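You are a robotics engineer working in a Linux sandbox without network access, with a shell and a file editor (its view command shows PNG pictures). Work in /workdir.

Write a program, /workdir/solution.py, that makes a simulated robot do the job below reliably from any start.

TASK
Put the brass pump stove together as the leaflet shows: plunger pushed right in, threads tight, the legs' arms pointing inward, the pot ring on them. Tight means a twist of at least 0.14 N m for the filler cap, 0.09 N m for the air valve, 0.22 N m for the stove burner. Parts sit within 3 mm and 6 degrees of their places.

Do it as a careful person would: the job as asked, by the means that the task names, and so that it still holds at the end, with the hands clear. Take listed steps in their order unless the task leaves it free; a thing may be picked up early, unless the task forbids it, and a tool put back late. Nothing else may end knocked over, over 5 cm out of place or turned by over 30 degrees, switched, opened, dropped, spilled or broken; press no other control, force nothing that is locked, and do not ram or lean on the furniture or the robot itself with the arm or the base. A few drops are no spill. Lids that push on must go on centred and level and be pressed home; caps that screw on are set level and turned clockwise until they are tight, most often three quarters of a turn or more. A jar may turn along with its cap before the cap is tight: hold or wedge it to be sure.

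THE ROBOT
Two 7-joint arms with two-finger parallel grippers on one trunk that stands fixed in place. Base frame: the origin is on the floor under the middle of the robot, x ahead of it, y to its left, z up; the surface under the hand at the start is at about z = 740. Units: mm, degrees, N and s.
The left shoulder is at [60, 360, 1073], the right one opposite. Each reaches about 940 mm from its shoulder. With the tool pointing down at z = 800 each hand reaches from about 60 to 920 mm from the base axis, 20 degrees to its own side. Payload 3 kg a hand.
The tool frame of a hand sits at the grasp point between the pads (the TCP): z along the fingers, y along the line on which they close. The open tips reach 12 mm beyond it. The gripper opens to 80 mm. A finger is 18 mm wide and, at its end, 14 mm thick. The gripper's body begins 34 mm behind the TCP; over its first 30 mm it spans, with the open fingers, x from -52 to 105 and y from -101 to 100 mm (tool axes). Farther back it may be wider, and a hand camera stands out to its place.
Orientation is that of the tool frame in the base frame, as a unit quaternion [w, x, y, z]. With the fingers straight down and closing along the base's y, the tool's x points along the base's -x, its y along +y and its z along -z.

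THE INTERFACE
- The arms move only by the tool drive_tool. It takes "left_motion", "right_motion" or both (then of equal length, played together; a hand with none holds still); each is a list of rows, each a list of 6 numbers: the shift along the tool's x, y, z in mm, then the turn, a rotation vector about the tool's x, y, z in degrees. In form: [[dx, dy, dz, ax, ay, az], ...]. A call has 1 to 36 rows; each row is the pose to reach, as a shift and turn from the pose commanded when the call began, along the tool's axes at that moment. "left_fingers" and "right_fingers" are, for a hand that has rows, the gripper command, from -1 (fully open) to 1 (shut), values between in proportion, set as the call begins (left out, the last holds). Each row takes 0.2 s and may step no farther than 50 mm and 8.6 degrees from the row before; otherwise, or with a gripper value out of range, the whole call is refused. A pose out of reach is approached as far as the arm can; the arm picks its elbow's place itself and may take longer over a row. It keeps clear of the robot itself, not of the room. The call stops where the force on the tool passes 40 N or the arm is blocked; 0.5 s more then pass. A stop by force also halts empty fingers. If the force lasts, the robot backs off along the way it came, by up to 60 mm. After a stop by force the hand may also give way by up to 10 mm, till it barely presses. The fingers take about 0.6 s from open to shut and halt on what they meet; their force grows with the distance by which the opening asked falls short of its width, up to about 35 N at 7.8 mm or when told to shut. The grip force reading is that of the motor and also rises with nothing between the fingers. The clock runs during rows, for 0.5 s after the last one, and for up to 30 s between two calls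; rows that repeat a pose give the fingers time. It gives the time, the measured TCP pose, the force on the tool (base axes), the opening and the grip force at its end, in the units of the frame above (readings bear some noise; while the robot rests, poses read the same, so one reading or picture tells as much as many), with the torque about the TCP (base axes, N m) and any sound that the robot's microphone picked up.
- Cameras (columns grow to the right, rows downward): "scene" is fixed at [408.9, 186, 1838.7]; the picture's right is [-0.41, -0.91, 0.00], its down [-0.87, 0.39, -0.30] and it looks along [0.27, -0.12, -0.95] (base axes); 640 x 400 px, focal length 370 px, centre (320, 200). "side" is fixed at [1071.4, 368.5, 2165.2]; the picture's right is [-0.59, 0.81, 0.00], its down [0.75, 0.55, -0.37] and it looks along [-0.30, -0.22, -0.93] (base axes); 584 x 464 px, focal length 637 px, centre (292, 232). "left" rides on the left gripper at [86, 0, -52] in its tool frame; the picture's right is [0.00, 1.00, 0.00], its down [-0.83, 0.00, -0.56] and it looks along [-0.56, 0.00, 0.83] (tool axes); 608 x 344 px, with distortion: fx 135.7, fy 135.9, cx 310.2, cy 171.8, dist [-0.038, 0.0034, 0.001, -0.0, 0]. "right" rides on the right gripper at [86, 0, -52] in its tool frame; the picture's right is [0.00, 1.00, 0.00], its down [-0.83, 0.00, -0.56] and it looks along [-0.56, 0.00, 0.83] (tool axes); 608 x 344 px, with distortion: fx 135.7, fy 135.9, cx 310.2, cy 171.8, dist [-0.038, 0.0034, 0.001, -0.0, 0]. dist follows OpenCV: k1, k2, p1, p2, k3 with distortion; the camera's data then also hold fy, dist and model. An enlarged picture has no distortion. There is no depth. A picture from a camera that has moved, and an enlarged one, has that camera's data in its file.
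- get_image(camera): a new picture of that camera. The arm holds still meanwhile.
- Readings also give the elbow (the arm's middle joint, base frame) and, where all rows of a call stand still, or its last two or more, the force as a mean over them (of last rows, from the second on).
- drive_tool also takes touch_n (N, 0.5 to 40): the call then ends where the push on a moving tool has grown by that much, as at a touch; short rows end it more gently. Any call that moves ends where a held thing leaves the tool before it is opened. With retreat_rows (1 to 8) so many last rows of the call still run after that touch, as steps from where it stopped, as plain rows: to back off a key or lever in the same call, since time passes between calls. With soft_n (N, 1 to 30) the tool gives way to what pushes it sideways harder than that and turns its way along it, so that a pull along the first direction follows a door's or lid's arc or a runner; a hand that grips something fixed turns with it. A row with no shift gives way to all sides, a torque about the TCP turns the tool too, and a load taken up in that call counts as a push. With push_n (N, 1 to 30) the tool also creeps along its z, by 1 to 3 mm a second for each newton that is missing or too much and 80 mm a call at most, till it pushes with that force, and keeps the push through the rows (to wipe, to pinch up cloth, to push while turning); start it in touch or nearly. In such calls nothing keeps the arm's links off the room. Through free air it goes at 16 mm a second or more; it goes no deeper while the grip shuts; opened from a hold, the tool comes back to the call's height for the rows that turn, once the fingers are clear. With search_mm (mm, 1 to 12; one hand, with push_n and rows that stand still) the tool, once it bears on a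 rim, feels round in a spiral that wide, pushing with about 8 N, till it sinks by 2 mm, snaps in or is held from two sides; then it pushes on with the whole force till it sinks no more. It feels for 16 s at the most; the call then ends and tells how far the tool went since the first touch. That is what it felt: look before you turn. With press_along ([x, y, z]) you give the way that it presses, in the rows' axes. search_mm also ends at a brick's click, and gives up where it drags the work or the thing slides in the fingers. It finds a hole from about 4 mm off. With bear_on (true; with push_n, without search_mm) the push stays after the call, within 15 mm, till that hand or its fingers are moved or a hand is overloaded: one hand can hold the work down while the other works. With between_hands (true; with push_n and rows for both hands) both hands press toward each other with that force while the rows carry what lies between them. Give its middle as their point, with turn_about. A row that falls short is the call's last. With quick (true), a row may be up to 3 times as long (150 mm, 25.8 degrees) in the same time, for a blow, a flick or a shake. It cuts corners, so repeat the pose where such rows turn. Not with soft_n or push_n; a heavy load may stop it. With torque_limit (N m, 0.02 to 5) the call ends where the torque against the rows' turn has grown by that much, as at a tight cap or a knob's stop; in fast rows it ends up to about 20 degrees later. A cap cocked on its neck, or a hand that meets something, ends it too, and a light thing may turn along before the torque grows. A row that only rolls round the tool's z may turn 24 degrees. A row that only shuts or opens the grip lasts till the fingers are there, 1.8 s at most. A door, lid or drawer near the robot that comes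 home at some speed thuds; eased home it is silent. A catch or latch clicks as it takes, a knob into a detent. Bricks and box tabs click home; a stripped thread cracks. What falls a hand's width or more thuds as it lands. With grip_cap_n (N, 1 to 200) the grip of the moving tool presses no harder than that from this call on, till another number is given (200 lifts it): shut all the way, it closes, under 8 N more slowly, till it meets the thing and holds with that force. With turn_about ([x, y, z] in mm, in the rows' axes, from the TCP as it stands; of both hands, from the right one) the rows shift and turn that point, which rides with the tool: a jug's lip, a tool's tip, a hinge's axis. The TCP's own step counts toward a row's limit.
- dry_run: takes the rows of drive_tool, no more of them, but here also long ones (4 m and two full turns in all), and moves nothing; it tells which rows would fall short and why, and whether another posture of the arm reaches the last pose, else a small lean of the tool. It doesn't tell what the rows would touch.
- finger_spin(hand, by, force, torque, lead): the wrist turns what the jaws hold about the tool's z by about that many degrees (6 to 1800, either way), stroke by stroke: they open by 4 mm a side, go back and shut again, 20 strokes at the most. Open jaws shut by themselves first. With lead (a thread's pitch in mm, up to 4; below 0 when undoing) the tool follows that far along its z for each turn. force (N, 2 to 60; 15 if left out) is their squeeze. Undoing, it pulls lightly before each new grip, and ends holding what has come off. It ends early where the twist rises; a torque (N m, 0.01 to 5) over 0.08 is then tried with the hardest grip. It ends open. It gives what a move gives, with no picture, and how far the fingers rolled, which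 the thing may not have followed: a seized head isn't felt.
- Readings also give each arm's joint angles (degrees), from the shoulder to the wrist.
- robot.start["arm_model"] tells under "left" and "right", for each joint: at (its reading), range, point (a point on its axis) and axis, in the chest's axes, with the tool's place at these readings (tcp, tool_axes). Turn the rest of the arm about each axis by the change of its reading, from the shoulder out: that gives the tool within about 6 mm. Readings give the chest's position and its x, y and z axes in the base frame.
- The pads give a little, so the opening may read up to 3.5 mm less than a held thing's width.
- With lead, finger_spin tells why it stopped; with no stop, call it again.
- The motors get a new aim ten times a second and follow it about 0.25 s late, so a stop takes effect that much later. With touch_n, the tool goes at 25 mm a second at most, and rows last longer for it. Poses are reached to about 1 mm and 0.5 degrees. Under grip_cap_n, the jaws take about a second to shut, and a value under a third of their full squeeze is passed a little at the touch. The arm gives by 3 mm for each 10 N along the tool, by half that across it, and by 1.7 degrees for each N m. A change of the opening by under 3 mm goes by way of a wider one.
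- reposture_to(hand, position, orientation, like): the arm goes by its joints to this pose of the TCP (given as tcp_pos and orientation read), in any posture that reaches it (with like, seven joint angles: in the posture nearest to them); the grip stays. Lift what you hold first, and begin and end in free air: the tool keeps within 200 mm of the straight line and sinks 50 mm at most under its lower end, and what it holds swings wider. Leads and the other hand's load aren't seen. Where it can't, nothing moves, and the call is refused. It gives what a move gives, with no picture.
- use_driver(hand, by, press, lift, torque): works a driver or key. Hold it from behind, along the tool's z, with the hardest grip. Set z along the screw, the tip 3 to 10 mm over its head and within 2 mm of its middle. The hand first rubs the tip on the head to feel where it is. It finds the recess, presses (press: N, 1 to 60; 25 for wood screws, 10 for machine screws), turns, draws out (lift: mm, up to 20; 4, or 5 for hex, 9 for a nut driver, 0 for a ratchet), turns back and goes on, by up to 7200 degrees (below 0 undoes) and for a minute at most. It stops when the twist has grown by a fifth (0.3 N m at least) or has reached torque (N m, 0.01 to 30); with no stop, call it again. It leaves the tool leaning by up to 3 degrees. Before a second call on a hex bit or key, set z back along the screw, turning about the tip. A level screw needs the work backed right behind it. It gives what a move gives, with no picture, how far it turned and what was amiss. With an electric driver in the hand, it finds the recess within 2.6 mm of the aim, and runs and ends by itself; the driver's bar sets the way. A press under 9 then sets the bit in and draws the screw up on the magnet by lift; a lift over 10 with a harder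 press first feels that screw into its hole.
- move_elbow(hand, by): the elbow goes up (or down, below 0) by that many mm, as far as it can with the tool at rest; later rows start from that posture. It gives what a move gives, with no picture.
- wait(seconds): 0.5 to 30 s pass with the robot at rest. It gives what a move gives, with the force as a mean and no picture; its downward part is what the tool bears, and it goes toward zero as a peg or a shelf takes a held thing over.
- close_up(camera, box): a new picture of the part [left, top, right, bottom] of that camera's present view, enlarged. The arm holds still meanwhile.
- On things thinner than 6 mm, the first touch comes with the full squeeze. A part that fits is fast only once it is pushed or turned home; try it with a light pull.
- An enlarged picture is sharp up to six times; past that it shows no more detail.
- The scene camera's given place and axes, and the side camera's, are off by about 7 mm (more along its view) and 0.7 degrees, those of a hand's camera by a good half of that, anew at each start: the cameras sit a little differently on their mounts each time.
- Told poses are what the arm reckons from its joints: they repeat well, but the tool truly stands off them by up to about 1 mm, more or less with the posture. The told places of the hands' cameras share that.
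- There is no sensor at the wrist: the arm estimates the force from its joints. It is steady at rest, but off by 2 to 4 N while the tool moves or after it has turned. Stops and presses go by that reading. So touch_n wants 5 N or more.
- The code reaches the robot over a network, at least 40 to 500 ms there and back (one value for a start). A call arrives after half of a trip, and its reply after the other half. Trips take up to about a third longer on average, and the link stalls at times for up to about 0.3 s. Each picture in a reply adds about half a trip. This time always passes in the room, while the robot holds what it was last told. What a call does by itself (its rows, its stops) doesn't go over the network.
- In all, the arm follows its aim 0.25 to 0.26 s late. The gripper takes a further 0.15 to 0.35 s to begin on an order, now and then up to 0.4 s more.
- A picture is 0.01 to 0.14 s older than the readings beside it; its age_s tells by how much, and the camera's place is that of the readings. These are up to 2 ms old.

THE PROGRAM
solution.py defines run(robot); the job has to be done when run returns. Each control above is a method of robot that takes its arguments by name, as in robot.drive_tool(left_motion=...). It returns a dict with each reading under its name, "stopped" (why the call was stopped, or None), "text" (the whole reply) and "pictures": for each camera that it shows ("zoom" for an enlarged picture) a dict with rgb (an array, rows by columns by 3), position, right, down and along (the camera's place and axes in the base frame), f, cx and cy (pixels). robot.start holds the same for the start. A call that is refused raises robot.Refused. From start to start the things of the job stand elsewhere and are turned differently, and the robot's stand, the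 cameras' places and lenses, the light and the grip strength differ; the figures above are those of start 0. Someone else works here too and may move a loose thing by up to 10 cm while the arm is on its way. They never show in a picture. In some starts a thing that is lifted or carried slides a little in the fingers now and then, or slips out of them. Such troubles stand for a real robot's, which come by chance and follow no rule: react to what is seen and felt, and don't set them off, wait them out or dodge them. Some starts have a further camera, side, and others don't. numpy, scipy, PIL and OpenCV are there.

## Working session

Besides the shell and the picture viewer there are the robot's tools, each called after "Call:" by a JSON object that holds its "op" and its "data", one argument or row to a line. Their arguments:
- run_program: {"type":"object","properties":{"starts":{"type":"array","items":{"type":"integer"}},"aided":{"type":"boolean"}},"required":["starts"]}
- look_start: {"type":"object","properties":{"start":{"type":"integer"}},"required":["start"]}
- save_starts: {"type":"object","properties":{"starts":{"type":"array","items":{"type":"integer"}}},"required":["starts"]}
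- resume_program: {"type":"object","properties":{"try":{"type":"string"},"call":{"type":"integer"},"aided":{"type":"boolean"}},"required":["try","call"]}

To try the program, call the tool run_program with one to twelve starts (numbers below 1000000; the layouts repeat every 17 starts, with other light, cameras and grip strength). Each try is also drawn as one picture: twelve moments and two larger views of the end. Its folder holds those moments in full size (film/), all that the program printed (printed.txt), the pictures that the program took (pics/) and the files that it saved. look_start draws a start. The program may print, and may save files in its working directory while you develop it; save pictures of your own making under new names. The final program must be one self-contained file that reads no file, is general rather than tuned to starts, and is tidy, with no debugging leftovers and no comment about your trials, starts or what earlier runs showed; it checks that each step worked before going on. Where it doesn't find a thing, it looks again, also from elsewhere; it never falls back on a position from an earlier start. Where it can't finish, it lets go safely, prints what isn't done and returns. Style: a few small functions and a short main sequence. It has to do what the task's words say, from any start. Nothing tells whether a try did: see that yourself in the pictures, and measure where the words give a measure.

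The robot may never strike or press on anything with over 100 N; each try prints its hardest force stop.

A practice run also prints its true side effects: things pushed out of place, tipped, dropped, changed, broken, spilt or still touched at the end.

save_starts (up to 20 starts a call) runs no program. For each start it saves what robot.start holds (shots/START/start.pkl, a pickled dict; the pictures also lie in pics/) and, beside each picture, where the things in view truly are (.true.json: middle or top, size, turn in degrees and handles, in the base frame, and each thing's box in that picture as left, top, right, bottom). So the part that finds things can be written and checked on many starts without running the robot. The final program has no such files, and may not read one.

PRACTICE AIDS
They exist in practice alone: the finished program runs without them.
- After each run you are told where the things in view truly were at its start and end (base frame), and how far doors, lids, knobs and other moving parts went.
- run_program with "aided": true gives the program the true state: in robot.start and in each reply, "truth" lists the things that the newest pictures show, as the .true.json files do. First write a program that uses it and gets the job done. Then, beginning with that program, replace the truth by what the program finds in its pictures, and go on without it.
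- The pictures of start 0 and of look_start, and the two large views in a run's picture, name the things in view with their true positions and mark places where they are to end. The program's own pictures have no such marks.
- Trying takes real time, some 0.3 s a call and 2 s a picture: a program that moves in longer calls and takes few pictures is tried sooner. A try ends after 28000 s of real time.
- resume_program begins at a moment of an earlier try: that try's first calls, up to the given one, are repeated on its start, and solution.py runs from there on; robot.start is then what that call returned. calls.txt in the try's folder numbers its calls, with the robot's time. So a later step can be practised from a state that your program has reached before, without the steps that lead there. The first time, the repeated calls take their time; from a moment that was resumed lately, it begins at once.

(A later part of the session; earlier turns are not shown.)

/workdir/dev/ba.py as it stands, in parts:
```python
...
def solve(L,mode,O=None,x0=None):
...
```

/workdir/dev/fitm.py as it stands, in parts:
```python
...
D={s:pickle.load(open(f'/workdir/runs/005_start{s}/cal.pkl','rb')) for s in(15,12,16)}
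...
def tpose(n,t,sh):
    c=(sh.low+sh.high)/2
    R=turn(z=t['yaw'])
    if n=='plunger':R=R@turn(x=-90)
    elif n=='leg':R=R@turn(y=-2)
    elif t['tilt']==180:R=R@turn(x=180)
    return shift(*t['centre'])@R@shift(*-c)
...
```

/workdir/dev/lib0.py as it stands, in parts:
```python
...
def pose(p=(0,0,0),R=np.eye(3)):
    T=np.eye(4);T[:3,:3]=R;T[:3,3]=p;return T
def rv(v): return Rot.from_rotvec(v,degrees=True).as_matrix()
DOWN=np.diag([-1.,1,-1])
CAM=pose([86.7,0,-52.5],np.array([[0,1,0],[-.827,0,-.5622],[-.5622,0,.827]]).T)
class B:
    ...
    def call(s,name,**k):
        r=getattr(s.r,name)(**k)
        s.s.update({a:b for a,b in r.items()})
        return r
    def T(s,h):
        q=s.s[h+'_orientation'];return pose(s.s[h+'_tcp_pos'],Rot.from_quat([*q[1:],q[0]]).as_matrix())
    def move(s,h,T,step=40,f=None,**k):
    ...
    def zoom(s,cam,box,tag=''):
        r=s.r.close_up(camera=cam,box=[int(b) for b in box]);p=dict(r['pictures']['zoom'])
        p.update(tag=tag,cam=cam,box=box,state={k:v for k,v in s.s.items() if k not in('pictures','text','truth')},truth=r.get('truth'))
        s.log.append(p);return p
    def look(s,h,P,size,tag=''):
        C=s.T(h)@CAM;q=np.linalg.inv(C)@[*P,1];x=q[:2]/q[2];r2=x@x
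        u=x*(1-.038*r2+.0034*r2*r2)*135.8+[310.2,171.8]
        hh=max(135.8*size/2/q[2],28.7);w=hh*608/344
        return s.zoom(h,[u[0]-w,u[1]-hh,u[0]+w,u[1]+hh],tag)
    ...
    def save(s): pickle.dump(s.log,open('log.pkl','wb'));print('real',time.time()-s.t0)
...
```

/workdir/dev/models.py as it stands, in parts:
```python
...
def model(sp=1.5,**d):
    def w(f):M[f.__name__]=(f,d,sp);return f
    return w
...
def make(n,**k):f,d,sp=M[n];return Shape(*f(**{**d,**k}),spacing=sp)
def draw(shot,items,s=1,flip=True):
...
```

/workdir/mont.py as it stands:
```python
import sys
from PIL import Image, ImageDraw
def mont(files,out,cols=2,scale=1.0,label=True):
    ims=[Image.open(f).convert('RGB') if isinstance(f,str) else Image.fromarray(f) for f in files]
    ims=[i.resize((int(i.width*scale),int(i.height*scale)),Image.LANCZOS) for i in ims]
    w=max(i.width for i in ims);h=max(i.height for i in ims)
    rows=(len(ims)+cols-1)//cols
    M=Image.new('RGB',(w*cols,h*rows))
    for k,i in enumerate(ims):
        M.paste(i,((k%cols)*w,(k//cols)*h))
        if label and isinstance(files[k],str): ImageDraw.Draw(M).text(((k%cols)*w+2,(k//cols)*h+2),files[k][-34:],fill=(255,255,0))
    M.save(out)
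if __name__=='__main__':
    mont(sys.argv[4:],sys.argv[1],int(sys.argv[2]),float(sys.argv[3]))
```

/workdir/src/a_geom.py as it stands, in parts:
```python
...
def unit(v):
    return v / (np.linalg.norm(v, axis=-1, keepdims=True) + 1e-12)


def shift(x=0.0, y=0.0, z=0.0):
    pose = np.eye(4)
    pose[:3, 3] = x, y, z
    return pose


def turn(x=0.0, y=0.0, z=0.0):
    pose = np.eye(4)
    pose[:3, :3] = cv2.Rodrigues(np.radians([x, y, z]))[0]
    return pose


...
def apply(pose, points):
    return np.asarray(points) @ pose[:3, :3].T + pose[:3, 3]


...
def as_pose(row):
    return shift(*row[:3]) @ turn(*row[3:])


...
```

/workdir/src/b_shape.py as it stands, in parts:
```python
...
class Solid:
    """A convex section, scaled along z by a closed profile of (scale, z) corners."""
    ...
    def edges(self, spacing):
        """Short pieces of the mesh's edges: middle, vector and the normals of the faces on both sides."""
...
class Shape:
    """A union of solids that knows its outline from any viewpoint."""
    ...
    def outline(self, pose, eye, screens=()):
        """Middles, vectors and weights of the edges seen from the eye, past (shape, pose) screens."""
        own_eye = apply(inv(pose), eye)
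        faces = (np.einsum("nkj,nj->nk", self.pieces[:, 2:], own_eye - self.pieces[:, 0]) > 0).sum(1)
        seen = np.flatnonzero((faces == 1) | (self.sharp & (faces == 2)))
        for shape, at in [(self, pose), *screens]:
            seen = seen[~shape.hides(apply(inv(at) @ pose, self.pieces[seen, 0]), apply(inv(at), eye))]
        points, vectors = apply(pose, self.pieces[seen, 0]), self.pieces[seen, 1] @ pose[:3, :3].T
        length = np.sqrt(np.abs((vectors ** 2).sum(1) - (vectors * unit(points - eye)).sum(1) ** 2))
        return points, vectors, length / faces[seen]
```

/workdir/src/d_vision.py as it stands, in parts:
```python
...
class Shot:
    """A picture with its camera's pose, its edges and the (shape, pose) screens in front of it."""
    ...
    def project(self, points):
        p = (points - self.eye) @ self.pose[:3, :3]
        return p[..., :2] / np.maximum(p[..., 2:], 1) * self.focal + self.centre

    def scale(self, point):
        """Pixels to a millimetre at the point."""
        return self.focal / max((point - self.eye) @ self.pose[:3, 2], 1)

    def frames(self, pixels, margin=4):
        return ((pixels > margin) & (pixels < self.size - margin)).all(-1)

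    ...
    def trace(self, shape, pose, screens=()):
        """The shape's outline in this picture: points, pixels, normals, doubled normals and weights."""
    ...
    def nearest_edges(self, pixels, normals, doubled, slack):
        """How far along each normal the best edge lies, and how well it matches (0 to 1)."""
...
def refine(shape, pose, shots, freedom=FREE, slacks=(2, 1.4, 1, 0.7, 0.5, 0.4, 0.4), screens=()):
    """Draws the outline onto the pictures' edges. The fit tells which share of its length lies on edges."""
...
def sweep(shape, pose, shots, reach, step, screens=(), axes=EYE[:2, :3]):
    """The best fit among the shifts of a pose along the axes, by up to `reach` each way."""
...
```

View /workdir/v/a.png

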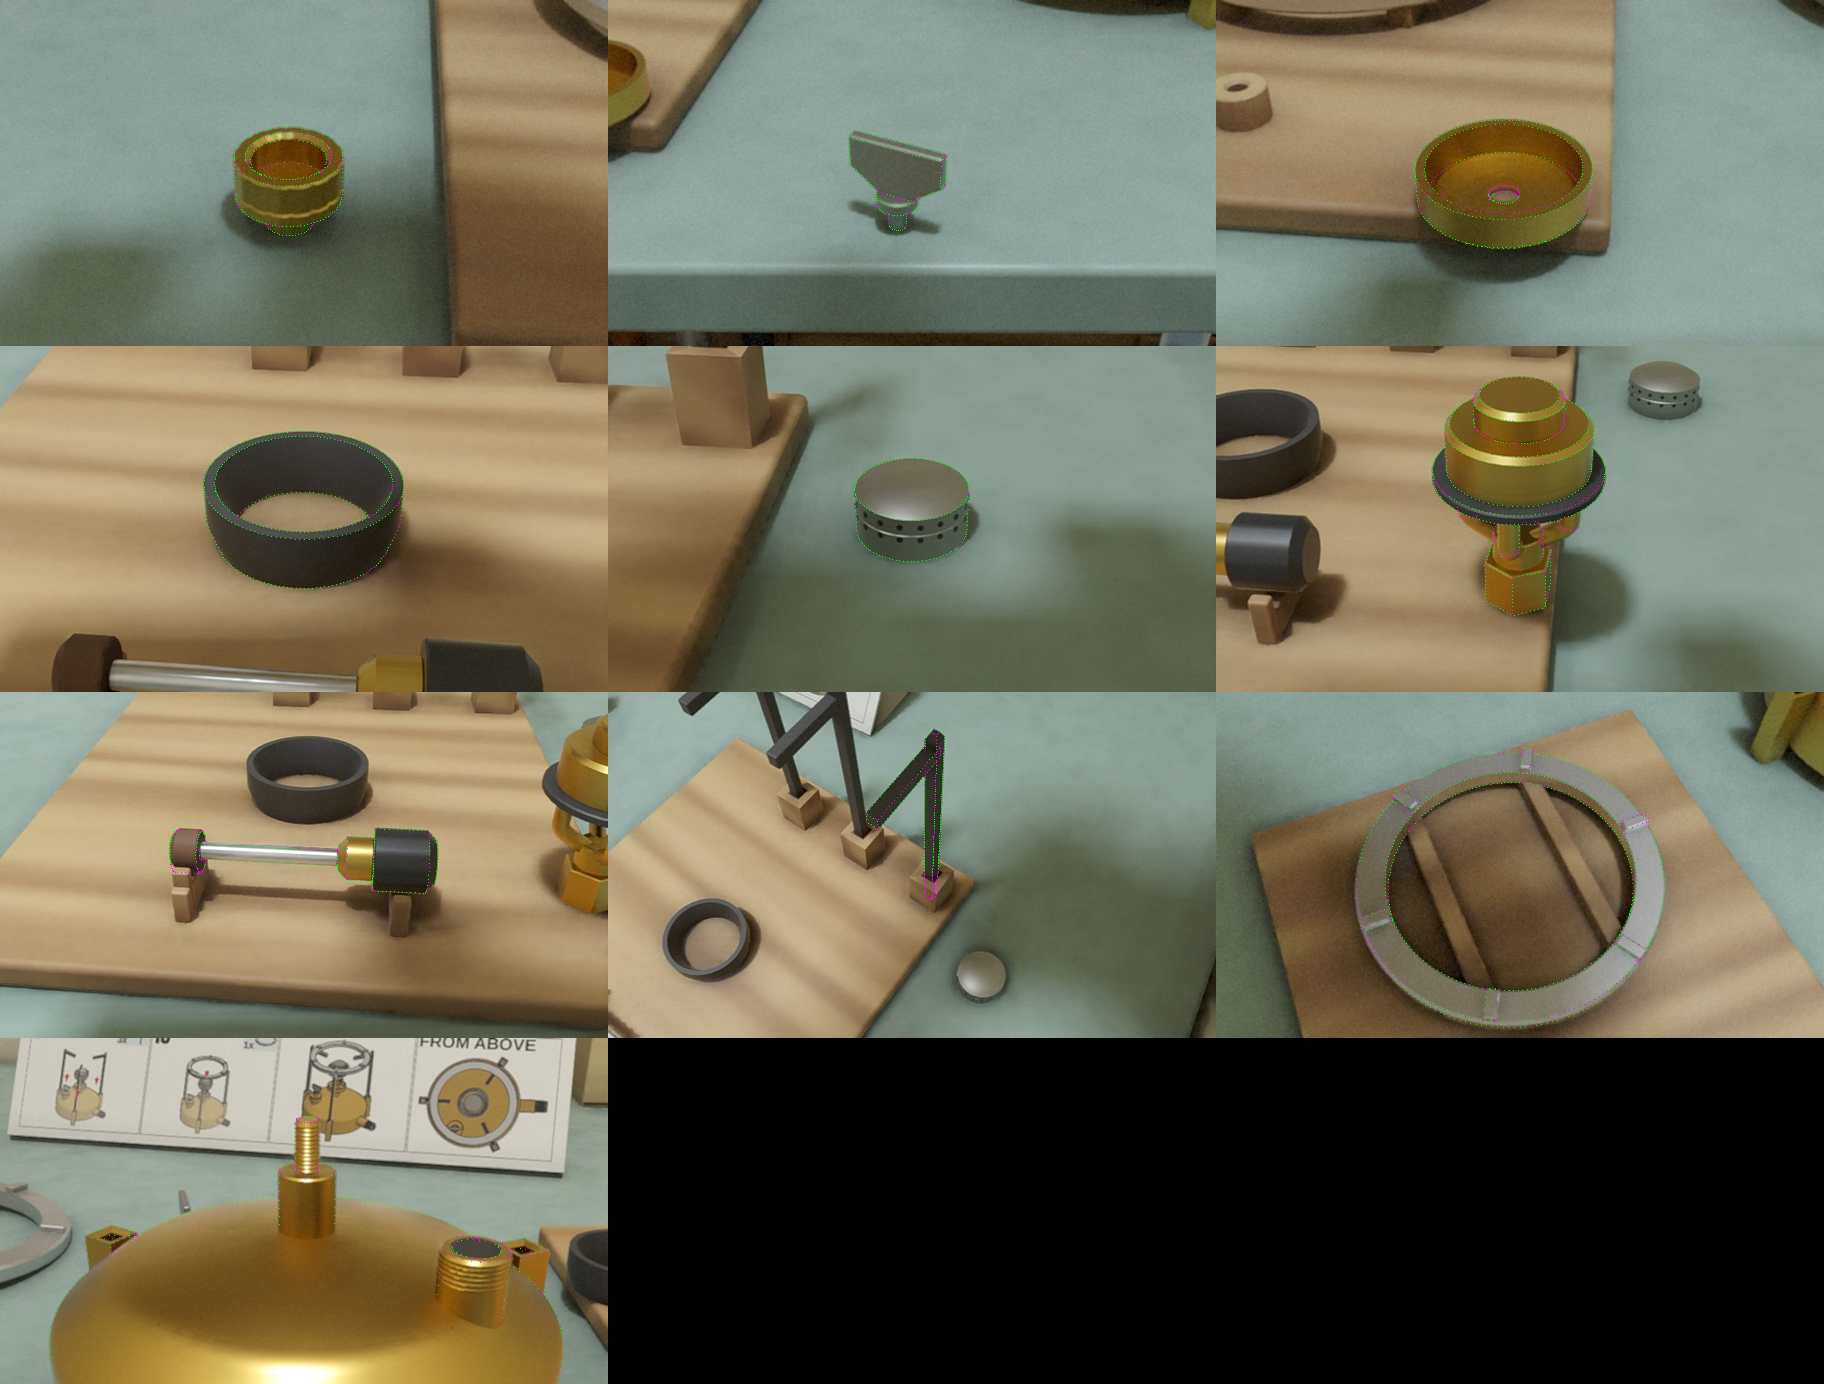

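```bash
cd /workdir/dev; cat > fitpad.py <<'E'
from fitm import *
MOUNT=shift(86.4,0,-52.5)@turn(y=-34.2)@turn(z=90)
print(MOUNT)
cams=[]
for s in(15,12,16):
    for h in('left','right'):
        P=[p for p in D[s] if p['tag']=='fing' and p['cam']==h]
        cams.append([(Shot(p,MOUNT@as_pose(p['x'])),w,p['state'][h+'_grip_width']) for p,w in zip(P,(10,45,80))])
print([[w for _,_,w in c] for c in cams])
T0=[c[0][0].pose.copy() for c in cams]
def lines(g,w):
    a,a2,z0,z1,y1,y1b,y2,y2b=g;t=np.linspace(.1,.9,20)[:,None];P=[];V=[]
    for s in(1,-1):
        for A,B in[((a2,2,12),(a2,8,12)),((a2,y1,12),(a,y1b,z0)),((a,y2,z0),(-a,y2b,z1)),((-a,2,z1),(-a,7,z1)),((a,2,z0),(a,8,z0))]:
            A=(np.array(A)+[0,w/2,0])*[1,s,1];B=(np.array(B)+[0,w/2,0])*[1,s,1];P.append(A+t*(B-A));V.append(unit(B-A)+0*t)
    return np.concatenate(P),np.concatenate(V)
x=np.r_[8,8,-3.3,-3.9,9.5,9.5,8,8,np.zeros(36)]
for sl in(1.5,1.5,1,.7,.5,.3,.2,.2):
    def setp(x):
        for k,c in enumerate(cams):
            for s,_,_ in c:s.pose=T0[k]@as_pose(x[8+6*k:14+6*k])
    setp(x);obs=[]
    for c in cams:
        for s,w,_ in c:
            P,V=lines(x[:8],w);px=s.project(P);n=unit(s.project(P+.1*V)-px)@[[0,1],[-1,0]];dd=np.c_[n[:,0]**2-n[:,1]**2,2*n.prod(1)]
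            d,m=s.nearest_edges(px,n,dd,sl*s.scale(np.zeros(3)));obs.append((s,w,px+n*d[:,None],n,np.sqrt(m)*s.frames(px)))
    def res(x):
        setp(x);return np.concatenate([((s.project(lines(x[:8],w)[0])-q)*n).sum(1)*m for s,w,q,n,m in obs]+[x[8:]/np.tile([.7,.7,.7,.07,.07,.07],6)])
    r=least_squares(res,x,loss='soft_l1');x=r.x
print(x[:8],np.median(abs(r.fun)));print(x[8:].reshape(-1,6));print(r.fun[:-36].reshape(6,3,10,20).mean(-1).mean(0))
E
OMP_NUM_THREADS=1 python3 fitpad.py
```

```text
[[  0.    -0.83  -0.56  86.4 ]
 [  1.     0.     0.     0.  ]
 [  0.    -0.56   0.83 -52.5 ]
 [  0.     0.     0.     1.  ]]
[[9.9, 44.9, 79.9], [10.2, 45.2, 79.9], [9.9, 44.9, 80.0], [10.0, 45.0, 80.0], [10.3, 45.4, 80.0], [10.1, 44.9, 80.0]]
[ 8.38  7.34 -3.86 -4.17  9.67  9.34  8.18  8.01] 0.1962224730766153
[[ 0.48 -0.54  2.21 -0.06 -0.    0.04]
 [ 1.2   0.19  0.71  0.01 -0.04  0.11]
 [ 0.85  3.4   4.62  0.01 -0.19  0.01]
 [ 0.28 -0.15  1.15 -0.    0.01  0.29]
 [ 0.32 -0.12  1.27  0.06 -0.06 -0.04]
 [-0.28 -1.22  2.33  0.01 -0.08 -0.03]]
[[ 0.19 -0.04 -0.11 -0.1   0.03 -0.11 -0.07 -0.03  0.09 -0.12]
 [-0.16  0.06  0.13  0.08 -0.09  0.28  0.07  0.03 -0.12 -0.06]
 [-0.07  0.02  0.09  0.09 -0.05  0.2   0.03  0.07 -0.01 -0.04]]
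```

```bash
cd /workdir/dev; cat >> fitpad.py <<'E'
@model(sp=1.5,a=8.3,y0=1.5,y1=9.45,z0=-4,z1=11.35,y2=14,b=8.3,i0=8.1,o0=16.5,i1=17,o1=27,zb=-25)
def finger(a,y0,y1,z0,z1,y2,b,i0,o0,i1,o1,zb):
    return [box(-a,a,y0,y1,z0,z1),box(-a,a,y1,y2,z0,z1),rod(1,-b,b,np.array([(i1,zb),(o1,zb),(o0,z0),(i0,z0)])-[17,-14],shift(0,17,-14)@turn(z=90)@turn(x=90))]
f,d,sp=M['finger'];K=['y0','y2','o0','i1','o1','y1','z0','z1','i0']
for sl in(1.5,1.5,1,1,.7,.5,.3,.3):
    sh=make('finger');Jp=np.stack([(np.concatenate([s.edges(sp) for s in f(**{**d,k:d[k]-1e-7})])[:,0]-sh.pieces[:,0])/-1e-7 for k in K],1);tree=cKDTree(sh.pieces[:,0]);A=[];b=[]
    for k,c in enumerate(cams):
        if k==2:continue
        for s,w,_ in c:
            for T in(shift(y=w/2),turn(z=180)@shift(y=w/2)):
                pts,px,nn,dd,ww=s.trace(sh,T);dist,m=s.nearest_edges(px,nn,dd,sl*s.scale(np.zeros(3)))
                bs=np.einsum("nkj,nj->nk",s.project(pts[:,None]+.1*np.eye(3))-px[:,None],nn)*10;i=tree.query(apply(inv(T),pts))[1];W=np.sqrt(ww*m)
                A.append(np.einsum('nkj,nj->nk',Jp[i],bs@T[:3,:3])*W[:,None]);b.append(dist*W)
    A=np.concatenate(A);b=np.concatenate(b)
    if sl>.6:A[:,5:]=0
    for k,v in zip(K,np.linalg.solve(A.T@A+np.eye(len(K)),A.T@b)):d[k]+=v
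print({k:round(float(v),2) for k,v in d.items()})
both=Shape(*[Solid(s.profile,s.section,T@s.at) for s in f(**d) for T in(shift(y=40),turn(z=180)@shift(y=40))])
ims=[]
for k,c in enumerate(cams):
    s=c[2][0];ref=s.pose.copy();s.pose=T0[k].copy();s.pose[:3,3]=MOUNT[:3,3];t=time.time()
    F=sweep(both,EYE,[s],12,1.2,axes=np.eye(3));G=refine(both,F.pose,[s],SLIDE,(1,.6,.4,.3,.2,.2,.2))
    print(F.share,G.share,MOUNT[:3,3]-G.pose[:3,3],ref[:3,3],T0[k][:3,3],time.time()-t);ims.append(draw(s,[(both,G.pose)],1.5,False))
mont(ims[1:3],'/workdir/v/a.png',2)
E
OMP_NUM_THREADS=1 python3 fitpad.py | tail -7
```

```text
{'a': 8.3, 'y0': 0.01, 'y1': 9.38, 'z0': -4.12, 'z1': 11.29, 'y2': 14.27, 'b': 8.3, 'i0': 8.01, 'o0': 15.69, 'i1': 17.64, 'o1': 28.85, 'zb': -25.0}
0.5666974365201385 0.4994695586856136 [ 86.04  -2.39 -47.02] [ 85.92  -2.31 -46.91] [ 86.7   -2.78 -49.05] 0.08521461486816406
0.5400710192539263 0.5025517545688025 [ 85.32   1.36 -47.13] [ 84.93   1.53 -47.01] [ 85.48   0.32 -47.48] 0.07971787452697754
0.5489066210239102 0.4808138745049803 [ 85.58  -2.01 -48.29] [ 79.7   -2.63 -49.88] [ 85.09  -3.51 -51.84] 0.08047366142272949
0.4945690985137026 0.48474717446782556 [ 86.74  -0.74 -43.79] [ 86.64  -0.47 -46.61] [ 87.16  -0.74 -47.65] 0.07847261428833008
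0.5788059637873447 0.46043988125073193 [ 84.05  -3.79 -54.62] [ 83.63  -3.69 -54.57] [ 84.26  -4.01 -55.68] 0.07977700233459473
0.54360258119872 0.48756803681099187 [ 93.01   0.52 -55.73] [ 92.82   0.63 -55.72] [ 93.12   0.9  -58.33] 0.07818078994750977
```

View /workdir/v/a.png

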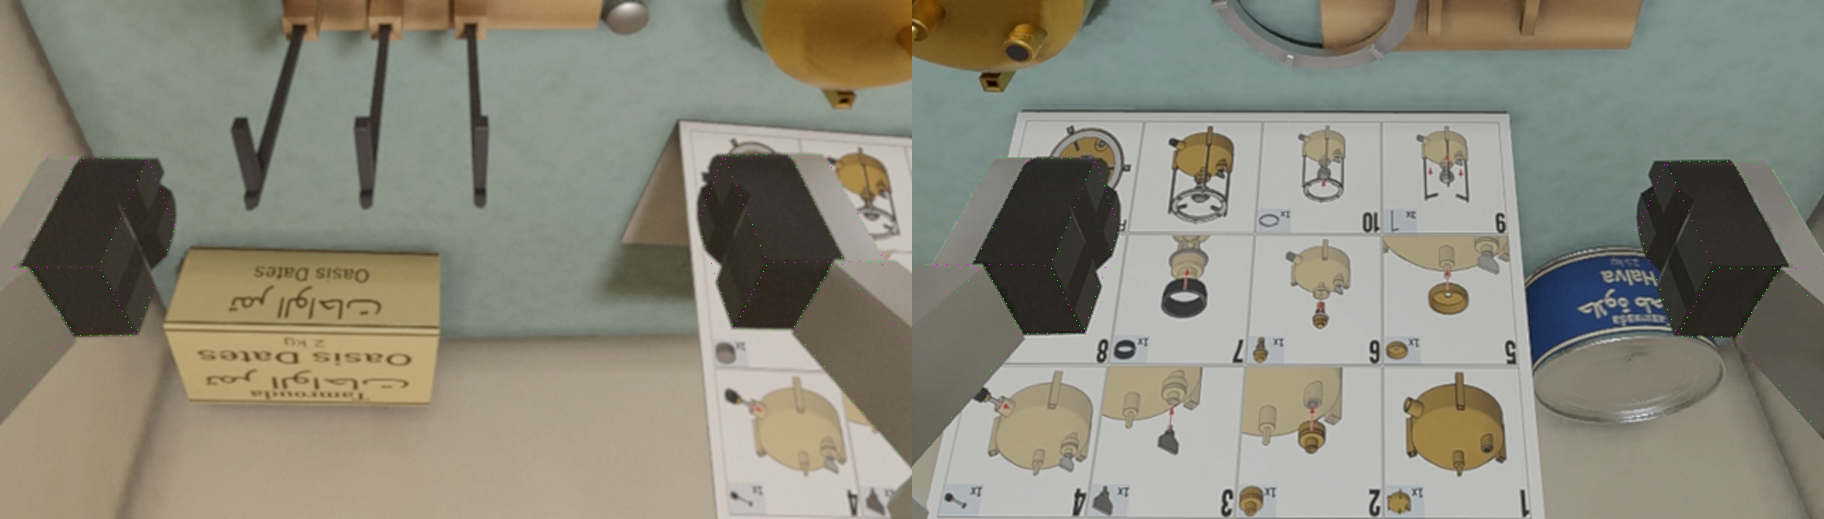

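```bash
cd /workdir
cat > dev/e4.py <<'E'
def run(robot):
    b=B(robot)
    for h,s in(('left',1),('right',-1)):
        o='right' if s>0 else 'left'
        b.move(o,pose([400,-s*340,1080],DOWN))
        for k,(x,y,az) in enumerate([(560,60,15),(730,230,0),(570,370,-20)]):
            T=pose([x,s*y,1130],rv([0,0,az*s])@DOWN);T[:3,3]-=T[:3,:3]@CAM[:3,3]
            b.move(h,T)
            if k==1:
                a=b.T(h);b.call('wait',seconds=.5);c=b.T(h);b.call('wait',seconds=1);d=b.T(h)
                p=b.zoom(h,[220,185,400,287],'fing');R=np.array([p['right'],p['down'],p['along']]).T
                print([(v-T[:3,3]).round(1).tolist() for v in(a[:3,3],c[:3,3],d[:3,3],p['position']-R@CAM[:3,:3].T@[86.4,0,-52.5])])
            b.zoom(h,[100,15,520,252],'wide');b.look(h,[1050,50,800],450,'cal')
            for X in (640,840):
                for Y in [(-60,260),(60,400),(130,430)][k]:
                    b.look(h,[X,s*Y,750],300 if X<700 else 240,'tile')
    b.save()
E
cat dev/lib0.py dev/e4.py > solution.py
```

```text
(no output)
```

Call:
{"op": "run_program", "data": {
  "starts": [0,4,5,9,11,14],
  "aided": true
}}

```text
start 0: the program crashed; ended at 12 s after 15 calls; force stops 0; side effects: none; picture: runs/006_start0/film.png
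truly, at the start (base frame, mm): brass stove tank middle [867.0, 7.0, 798.0], turned -66.0 degrees; pump plunger middle [651.0, -306.0, 773.0], turned -180.0 degrees; spirit dish middle [664.0, -95.0, 746.0], turned -141.0 degrees; flame ring middle [730.0, -300.0, 761.0], turned -90.0 degrees; flame spreader middle [740.0, -218.0, 760.0], turned 99.0 degrees; stove leg middle [824.0, -280.0, 838.0], turned 0.0 degrees; stove leg middle [824.0, -340.0, 838.0], turned 0.0 degrees; stove leg middle [824.0, -400.0, 838.0], turned 0.0 degrees; pot ring middle [810.0, 305.0, 768.0], turned -101.0 degrees; filler cap middle [689.0, 467.0, 756.0], turned -123.0 degrees; air valve middle [710.0, 51.0, 754.0], turned 109.0 degrees; stove burner middle [598.0, 10.0, 774.0], turned 166.0 degrees; burner board middle [745.0, -300.0, 761.0], turned -90.0 degrees; grate board middle [766.0, 313.0, 752.0], turned -101.0 degrees
truly, at the end (base frame, mm): brass stove tank middle [867.0, 7.0, 798.0], turned -66.0 degrees; pump plunger middle [651.0, -306.0, 773.0], turned -180.0 degrees; spirit dish middle [664.0, -95.0, 746.0], turned -141.0 degrees; flame ring middle [730.0, -300.0, 761.0], turned -90.0 degrees; flame spreader middle [740.0, -218.0, 760.0], turned 99.0 degrees; stove leg middle [824.0, -280.0, 838.0], turned 0.0 degrees; stove leg middle [824.0, -340.0, 838.0], turned 0.0 degrees; stove leg middle [824.0, -400.0, 838.0], turned 0.0 degrees; pot ring middle [810.0, 305.0, 768.0], turned -101.0 degrees; filler cap middle [689.0, 467.0, 756.0], turned -123.0 degrees; air valve middle [710.0, 51.0, 754.0], turned 109.0 degrees; stove burner middle [598.0, 10.0, 774.0], turned 166.0 degrees; grate board middle [766.0, 313.0, 752.0], turned -101.0 degrees; stove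 leaflet middle [1111.0, 22.0, 873.0], turned -92.0 degrees
move left [ 817.  230. 1078.] None [-0.6 -0.5 -2.3]
[[-0.6, 0.5, -2.3], [-0.8, 0.1, -2.1], [-0.8, 0.1, -2.1], [-1.1, 0.2, -2.1]]
Traceback (most recent call last):
  File "solution.py", line 62, in run
    b.look(h,[X,s*Y,750],300 if X<700 else 240,'tile')
    ~~~~~~^^^^^^^^^^^^^^^^^^^^^^^^^^^^^^^^^^^^^^^^^^^^
  File "solution.py", line 40, in look
    return s.zoom(h,[u[0]-w,u[1]-hh,u[0]+w,u[1]+hh],tag)
           ~~~~~~^^^^^^^^^^^^^^^^^^^^^^^^^^^^^^^^^^^^^^^
  File "solution.py", line 33, in zoom
    r=s.r.close_up(camera=cam,box=[int(b) for b in box]);p=dict(r['pictures']['zoom'])
Refused: -46 is not a number from 0 to 344

start 4: the program crashed; ended at 10 s after 15 calls; force stops 0; side effects: none; picture: runs/006_start4/film.png
truly, at the start (base frame, mm): brass stove tank middle [701.0, 39.0, 798.0], turned 138.0 degrees; pump plunger middle [651.0, -255.0, 773.0], turned -180.0 degrees; spirit dish middle [645.0, 437.0, 758.0], turned 170.0 degrees; flame ring middle [730.0, -250.0, 761.0], turned -90.0 degrees; flame spreader middle [600.0, -160.0, 755.0], turned -70.0 degrees; stove leg middle [824.0, -230.0, 838.0], turned 0.0 degrees; stove leg middle [824.0, -290.0, 838.0], turned 0.0 degrees; stove leg middle [824.0, -350.0, 838.0], turned 0.0 degrees; pot ring middle [799.0, 352.0, 768.0], turned -92.0 degrees; filler cap middle [803.0, 233.0, 763.0], turned 133.0 degrees; air valve middle [921.0, 293.0, 754.0], turned 151.0 degrees; stove burner middle [877.0, -149.0, 786.0], turned -157.0 degrees; burner board middle [745.0, -250.0, 761.0], turned -90.0 degrees
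truly, at the end (base frame, mm): brass stove tank middle [701.0, 39.0, 798.0], turned 138.0 degrees; pump plunger middle [651.0, -255.0, 773.0], turned -180.0 degrees; spirit dish middle [645.0, 437.0, 758.0], turned 170.0 degrees; flame ring middle [730.0, -250.0, 761.0], turned -90.0 degrees; flame spreader middle [600.0, -160.0, 755.0], turned -70.0 degrees; stove leg middle [824.0, -230.0, 838.0], turned 0.0 degrees; stove leg middle [824.0, -290.0, 838.0], turned 0.0 degrees; stove leg middle [824.0, -350.0, 838.0], turned 0.0 degrees; pot ring middle [799.0, 352.0, 768.0], turned -92.0 degrees; filler cap middle [803.0, 233.0, 763.0], turned 133.0 degrees; air valve middle [921.0, 293.0, 754.0], turned 151.0 degrees; stove burner middle [877.0, -149.0, 786.0], turned -157.0 degrees; grate board middle [754.0, 354.0, 752.0], turned -92.0 degrees; stove leaflet middle [1093.0, 152.0, 873.0], turned -92.0 degrees
[[0.6, 0.1, 0.2], [0.6, -0.5, 0.7], [0.6, -0.5, 0.7], [0.1, -0.7, 0.1]]
Traceback (most recent call last):
  File "solution.py", line 62, in run
    b.look(h,[X,s*Y,750],300 if X<700 else 240,'tile')
    ~~~~~~^^^^^^^^^^^^^^^^^^^^^^^^^^^^^^^^^^^^^^^^^^^^
  File "solution.py", line 40, in look
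    return s.zoom(h,[u[0]-w,u[1]-hh,u[0]+w,u[1]+hh],tag)
           ~~~~~~^^^^^^^^^^^^^^^^^^^^^^^^^^^^^^^^^^^^^^^
  File "solution.py", line 33, in zoom
    r=s.r.close_up(camera=cam,box=[int(b) for b in box]);p=dict(r['pictures']['zoom'])
Refused: -45 is not a number from 0 to 344

start 5: the program crashed; ended at 9 s after 15 calls; force stops 0; side effects: none; picture: runs/006_start5/film.png
truly, at the start (base frame, mm): brass stove tank middle [866.0, -7.0, 798.0], turned -78.0 degrees; pump plunger middle [653.0, -304.0, 773.0], turned -175.0 degrees; spirit dish middle [618.0, 251.0, 753.0], turned -165.0 degrees; flame ring middle [707.0, -201.0, 761.0], turned -36.0 degrees; flame spreader middle [692.0, -62.0, 748.0], turned 132.0 degrees; stove leg middle [824.0, -265.0, 838.0], turned 5.0 degrees; stove leg middle [829.0, -325.0, 838.0], turned 5.0 degrees; stove leg middle [834.0, -385.0, 838.0], turned 5.0 degrees; pot ring middle [810.0, 280.0, 768.0], turned -90.0 degrees; filler cap middle [595.0, 373.0, 751.0], turned -52.0 degrees; air valve middle [752.0, 431.0, 754.0], turned 79.0 degrees; stove burner middle [659.0, 1.0, 760.0], turned -147.0 degrees; burner board middle [747.0, -291.0, 761.0], turned -85.0 degrees
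truly, at the end (base frame, mm): brass stove tank middle [866.0, -7.0, 798.0], turned -78.0 degrees; pump plunger middle [653.0, -304.0, 773.0], turned -175.0 degrees; spirit dish middle [618.0, 251.0, 753.0], turned -165.0 degrees; flame ring middle [707.0, -201.0, 761.0], turned -36.0 degrees; flame spreader middle [692.0, -62.0, 748.0], turned 132.0 degrees; stove leg middle [824.0, -265.0, 838.0], turned 5.0 degrees; stove leg middle [829.0, -325.0, 838.0], turned 5.0 degrees; stove leg middle [834.0, -385.0, 838.0], turned 5.0 degrees; pot ring middle [810.0, 280.0, 768.0], turned -90.0 degrees; filler cap middle [595.0, 373.0, 751.0], turned -52.0 degrees; air valve middle [752.0, 431.0, 754.0], turned 79.0 degrees; stove burner middle [659.0, 1.0, 760.0], turned -147.0 degrees; grate board middle [765.0, 280.0, 752.0], turned -90.0 degrees; stove leaflet middle [1100.0, 112.0, 873.0], turned -88.0 degrees
[[0.3, -0.3, -0.7], [0.4, -0.8, -0.5], [0.4, -0.7, -0.5], [0.6, -0.6, -0.9]]
Traceback (most recent call last):
  File "solution.py", line 62, in run
    b.look(h,[X,s*Y,750],300 if X<700 else 240,'tile')
    ~~~~~~^^^^^^^^^^^^^^^^^^^^^^^^^^^^^^^^^^^^^^^^^^^^
  File "solution.py", line 40, in look
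    return s.zoom(h,[u[0]-w,u[1]-hh,u[0]+w,u[1]+hh],tag)
           ~~~~~~^^^^^^^^^^^^^^^^^^^^^^^^^^^^^^^^^^^^^^^
  File "solution.py", line 33, in zoom
    r=s.r.close_up(camera=cam,box=[int(b) for b in box]);p=dict(r['pictures']['zoom'])
Refused: -44 is not a number from 0 to 344

start 9: the program crashed; ended at 13 s after 15 calls; force stops 0; side effects: none; picture: runs/006_start9/film.png
truly, at the start (base frame, mm): brass stove tank middle [850.0, -20.0, 798.0], turned 31.0 degrees; pump plunger middle [651.0, -306.0, 773.0], turned -180.0 degrees; spirit dish middle [630.0, -37.0, 746.0], turned -118.0 degrees; flame ring middle [747.0, -222.0, 761.0], turned 115.0 degrees; flame spreader middle [731.0, -470.0, 748.0], turned -36.0 degrees; stove leg middle [824.0, -280.0, 838.0], turned 0.0 degrees; stove leg middle [824.0, -340.0, 838.0], turned 0.0 degrees; stove leg middle [824.0, -400.0, 838.0], turned 0.0 degrees; pot ring middle [773.0, 267.0, 768.0], turned -93.0 degrees; filler cap middle [664.0, 440.0, 751.0], turned -123.0 degrees; air valve middle [703.0, 138.0, 754.0], turned -144.0 degrees; stove burner middle [680.0, -483.0, 760.0], turned 172.0 degrees; grate board middle [728.0, 270.0, 752.0], turned -93.0 degrees; burner board middle [745.0, -300.0, 761.0], turned -90.0 degrees
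truly, at the end (base frame, mm): brass stove tank middle [850.0, -20.0, 798.0], turned 31.0 degrees; pump plunger middle [651.0, -306.0, 773.0], turned -180.0 degrees; spirit dish middle [630.0, -37.0, 746.0], turned -118.0 degrees; flame ring middle [747.0, -222.0, 761.0], turned 115.0 degrees; flame spreader middle [731.0, -470.0, 748.0], turned -36.0 degrees; stove leg middle [824.0, -280.0, 838.0], turned 0.0 degrees; stove leg middle [824.0, -340.0, 838.0], turned 0.0 degrees; stove leg middle [824.0, -400.0, 838.0], turned 0.0 degrees; pot ring middle [773.0, 267.0, 768.0], turned -93.0 degrees; filler cap middle [664.0, 440.0, 751.0], turned -123.0 degrees; air valve middle [703.0, 138.0, 754.0], turned -144.0 degrees; stove burner middle [680.0, -483.0, 760.0], turned 172.0 degrees; grate board middle [728.0, 270.0, 752.0], turned -93.0 degrees; stove leaflet middle [1099.0, 46.0, 873.0], turned -90.0 degrees
[[0.5, 0.1, -0.5], [0.2, -0.4, -0.3], [0.2, -0.4, -0.3], [0.0, -0.0, -0.4]]
Traceback (most recent call last):
  File "solution.py", line 62, in run
    b.look(h,[X,s*Y,750],300 if X<700 else 240,'tile')
    ~~~~~~^^^^^^^^^^^^^^^^^^^^^^^^^^^^^^^^^^^^^^^^^^^^
  File "solution.py", line 40, in look
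    return s.zoom(h,[u[0]-w,u[1]-hh,u[0]+w,u[1]+hh],tag)
           ~~~~~~^^^^^^^^^^^^^^^^^^^^^^^^^^^^^^^^^^^^^^^
  File "solution.py", line 33, in zoom
    r=s.r.close_up(camera=cam,box=[int(b) for b in box]);p=dict(r['pictures']['zoom'])
Refused: -45 is not a number from 0 to 344

start 11: the program crashed; ended at 15 s after 15 calls; force stops 0; side effects: none; picture: runs/006_start11/film.png
truly, at the start (base frame, mm): brass stove tank middle [705.0, -2.0, 798.0], turned -3.0 degrees; pump plunger middle [651.0, -256.0, 773.0], turned -180.0 degrees; spirit dish middle [585.0, 286.0, 746.0], turned -112.0 degrees; flame ring middle [801.0, -150.0, 761.0], turned 100.0 degrees; flame spreader middle [928.0, -228.0, 748.0], turned -72.0 degrees; stove leg middle [824.0, -230.0, 838.0], turned 0.0 degrees; stove leg middle [824.0, -290.0, 838.0], turned 0.0 degrees; stove leg middle [824.0, -350.0, 838.0], turned 0.0 degrees; pot ring middle [865.0, 207.0, 756.0], turned -86.0 degrees; filler cap middle [591.0, 434.0, 751.0], turned -84.0 degrees; air valve middle [873.0, 65.0, 754.0], turned 14.0 degrees; stove burner middle [775.0, -402.0, 774.0], turned -162.0 degrees; burner board middle [745.0, -250.0, 761.0], turned -90.0 degrees; grate board middle [777.0, 331.0, 752.0], turned -88.0 degrees
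truly, at the end (base frame, mm): brass stove tank middle [705.0, -2.0, 798.0], turned -3.0 degrees; pump plunger middle [651.0, -256.0, 773.0], turned -180.0 degrees; spirit dish middle [585.0, 286.0, 746.0], turned -112.0 degrees; flame ring middle [801.0, -150.0, 761.0], turned 100.0 degrees; flame spreader middle [928.0, -228.0, 748.0], turned -72.0 degrees; stove leg middle [824.0, -230.0, 838.0], turned 0.0 degrees; stove leg middle [824.0, -290.0, 838.0], turned 0.0 degrees; stove leg middle [824.0, -350.0, 838.0], turned 0.0 degrees; pot ring middle [865.0, 207.0, 756.0], turned -86.0 degrees; filler cap middle [591.0, 434.0, 751.0], turned -84.0 degrees; air valve middle [873.0, 65.0, 754.0], turned 14.0 degrees; stove burner middle [775.0, -402.0, 774.0], turned -162.0 degrees; grate board middle [777.0, 331.0, 752.0], turned -88.0 degrees
[[0.5, 1.3, 0.4], [0.1, 0.7, -0.2], [0.1, 0.7, -0.2], [-0.0, 0.3, -0.4]]
Traceback (most recent call last):
  File "solution.py", line 62, in run
    b.look(h,[X,s*Y,750],300 if X<700 else 240,'tile')
    ~~~~~~^^^^^^^^^^^^^^^^^^^^^^^^^^^^^^^^^^^^^^^^^^^^
  File "solution.py", line 40, in look
    return s.zoom(h,[u[0]-w,u[1]-hh,u[0]+w,u[1]+hh],tag)
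           ~~~~~~^^^^^^^^^^^^^^^^^^^^^^^^^^^^^^^^^^^^^^^
  File "solution.py", line 33, in zoom
    r=s.r.close_up(camera=cam,box=[int(b) for b in box]);p=dict(r['pictures']['zoom'])
Refused: -46 is not a number from 0 to 344

start 14: the program crashed; ended at 14 s after 15 calls; force stops 0; side effects: none; picture: runs/006_start14/film.png
truly, at the start (base frame, mm): brass stove tank middle [766.0, 48.0, 798.0], turned 138.0 degrees; pump plunger middle [653.0, -274.0, 773.0], turned -178.0 degrees; spirit dish middle [780.0, 456.0, 758.0], turned -92.0 degrees; flame ring middle [773.0, -152.0, 761.0], turned -73.0 degrees; flame spreader middle [563.0, -313.0, 748.0], turned -77.0 degrees; stove leg middle [826.0, -244.0, 838.0], turned 1.0 degrees; stove leg middle [827.0, -304.0, 838.0], turned 1.0 degrees; stove leg middle [829.0, -364.0, 838.0], turned 1.0 degrees; pot ring middle [815.0, 334.0, 768.0], turned -94.0 degrees; filler cap middle [621.0, 328.0, 757.0], turned 159.0 degrees; air valve middle [590.0, 441.0, 754.0], turned -77.0 degrees; stove burner middle [938.0, -219.0, 774.0], turned -134.0 degrees; grate board middle [771.0, 337.0, 752.0], turned -94.0 degrees; burner board middle [747.0, -266.0, 761.0], turned -89.0 degrees
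truly, at the end (base frame, mm): brass stove tank middle [766.0, 48.0, 798.0], turned 138.0 degrees; pump plunger middle [653.0, -274.0, 773.0], turned -178.0 degrees; spirit dish middle [780.0, 456.0, 758.0], turned -92.0 degrees; flame ring middle [773.0, -152.0, 761.0], turned -73.0 degrees; flame spreader middle [563.0, -313.0, 748.0], turned -77.0 degrees; stove leg middle [826.0, -244.0, 838.0], turned 1.0 degrees; stove leg middle [827.0, -304.0, 838.0], turned 1.0 degrees; stove leg middle [829.0, -364.0, 838.0], turned 1.0 degrees; pot ring middle [815.0, 334.0, 768.0], turned -94.0 degrees; filler cap middle [621.0, 328.0, 757.0], turned 159.0 degrees; air valve middle [590.0, 441.0, 754.0], turned -77.0 degrees; stove burner middle [938.0, -219.0, 774.0], turned -134.0 degrees; grate board middle [771.0, 337.0, 752.0], turned -94.0 degrees; stove leaflet middle [1112.0, 65.0, 873.0], turned -73.0 degrees
[[0.1, 0.2, -0.4], [0.0, 0.2, -0.6], [0.0, 0.2, -0.6], [-0.1, 0.3, -1.1]]
Traceback (most recent call last):
  File "solution.py", line 62, in run
    b.look(h,[X,s*Y,750],300 if X<700 else 240,'tile')
    ~~~~~~^^^^^^^^^^^^^^^^^^^^^^^^^^^^^^^^^^^^^^^^^^^^
  File "solution.py", line 40, in look
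    return s.zoom(h,[u[0]-w,u[1]-hh,u[0]+w,u[1]+hh],tag)
           ~~~~~~^^^^^^^^^^^^^^^^^^^^^^^^^^^^^^^^^^^^^^^
  File "solution.py", line 33, in zoom
    r=s.r.close_up(camera=cam,box=[int(b) for b in box]);p=dict(r['pictures']['zoom'])
Refused: -47 is not a number from 0 to 344
```

```bash
cd /workdir; python3 - <<'E'
s=open('dev/lib0.py').read()
s=s.replace("        return s.zoom(h,[u[0]-w","        hh=min(hh,170);w=hh*608/344;u=np.clip(u,[w,hh],[608-w,344-hh])\n        return s.zoom(h,[u[0]-w")
s=s.replace("hh=max(135.8*size/2/q[2],28.7)","hh=max(135.8*size/2/np.linalg.norm(q[:3]),28.7)")
open('dev/lib0.py','w').write(s)
s=open('dev/e4.py').read()
s=s.replace("a=b.T(h);b.call('wait',seconds=.5);c=b.T(h);b.call('wait',seconds=1);d=b.T(h)","pass").replace("print([(v","#").replace("(730,230,0)","(715,230,0)").replace("300 if X<700 else 240","310 if X<700 else 240")
open('dev/e4.py','w').write(s)
E
cat dev/lib0.py dev/e4.py > solution.py; rm -rf runs/006*
```

```text
(no output)
```

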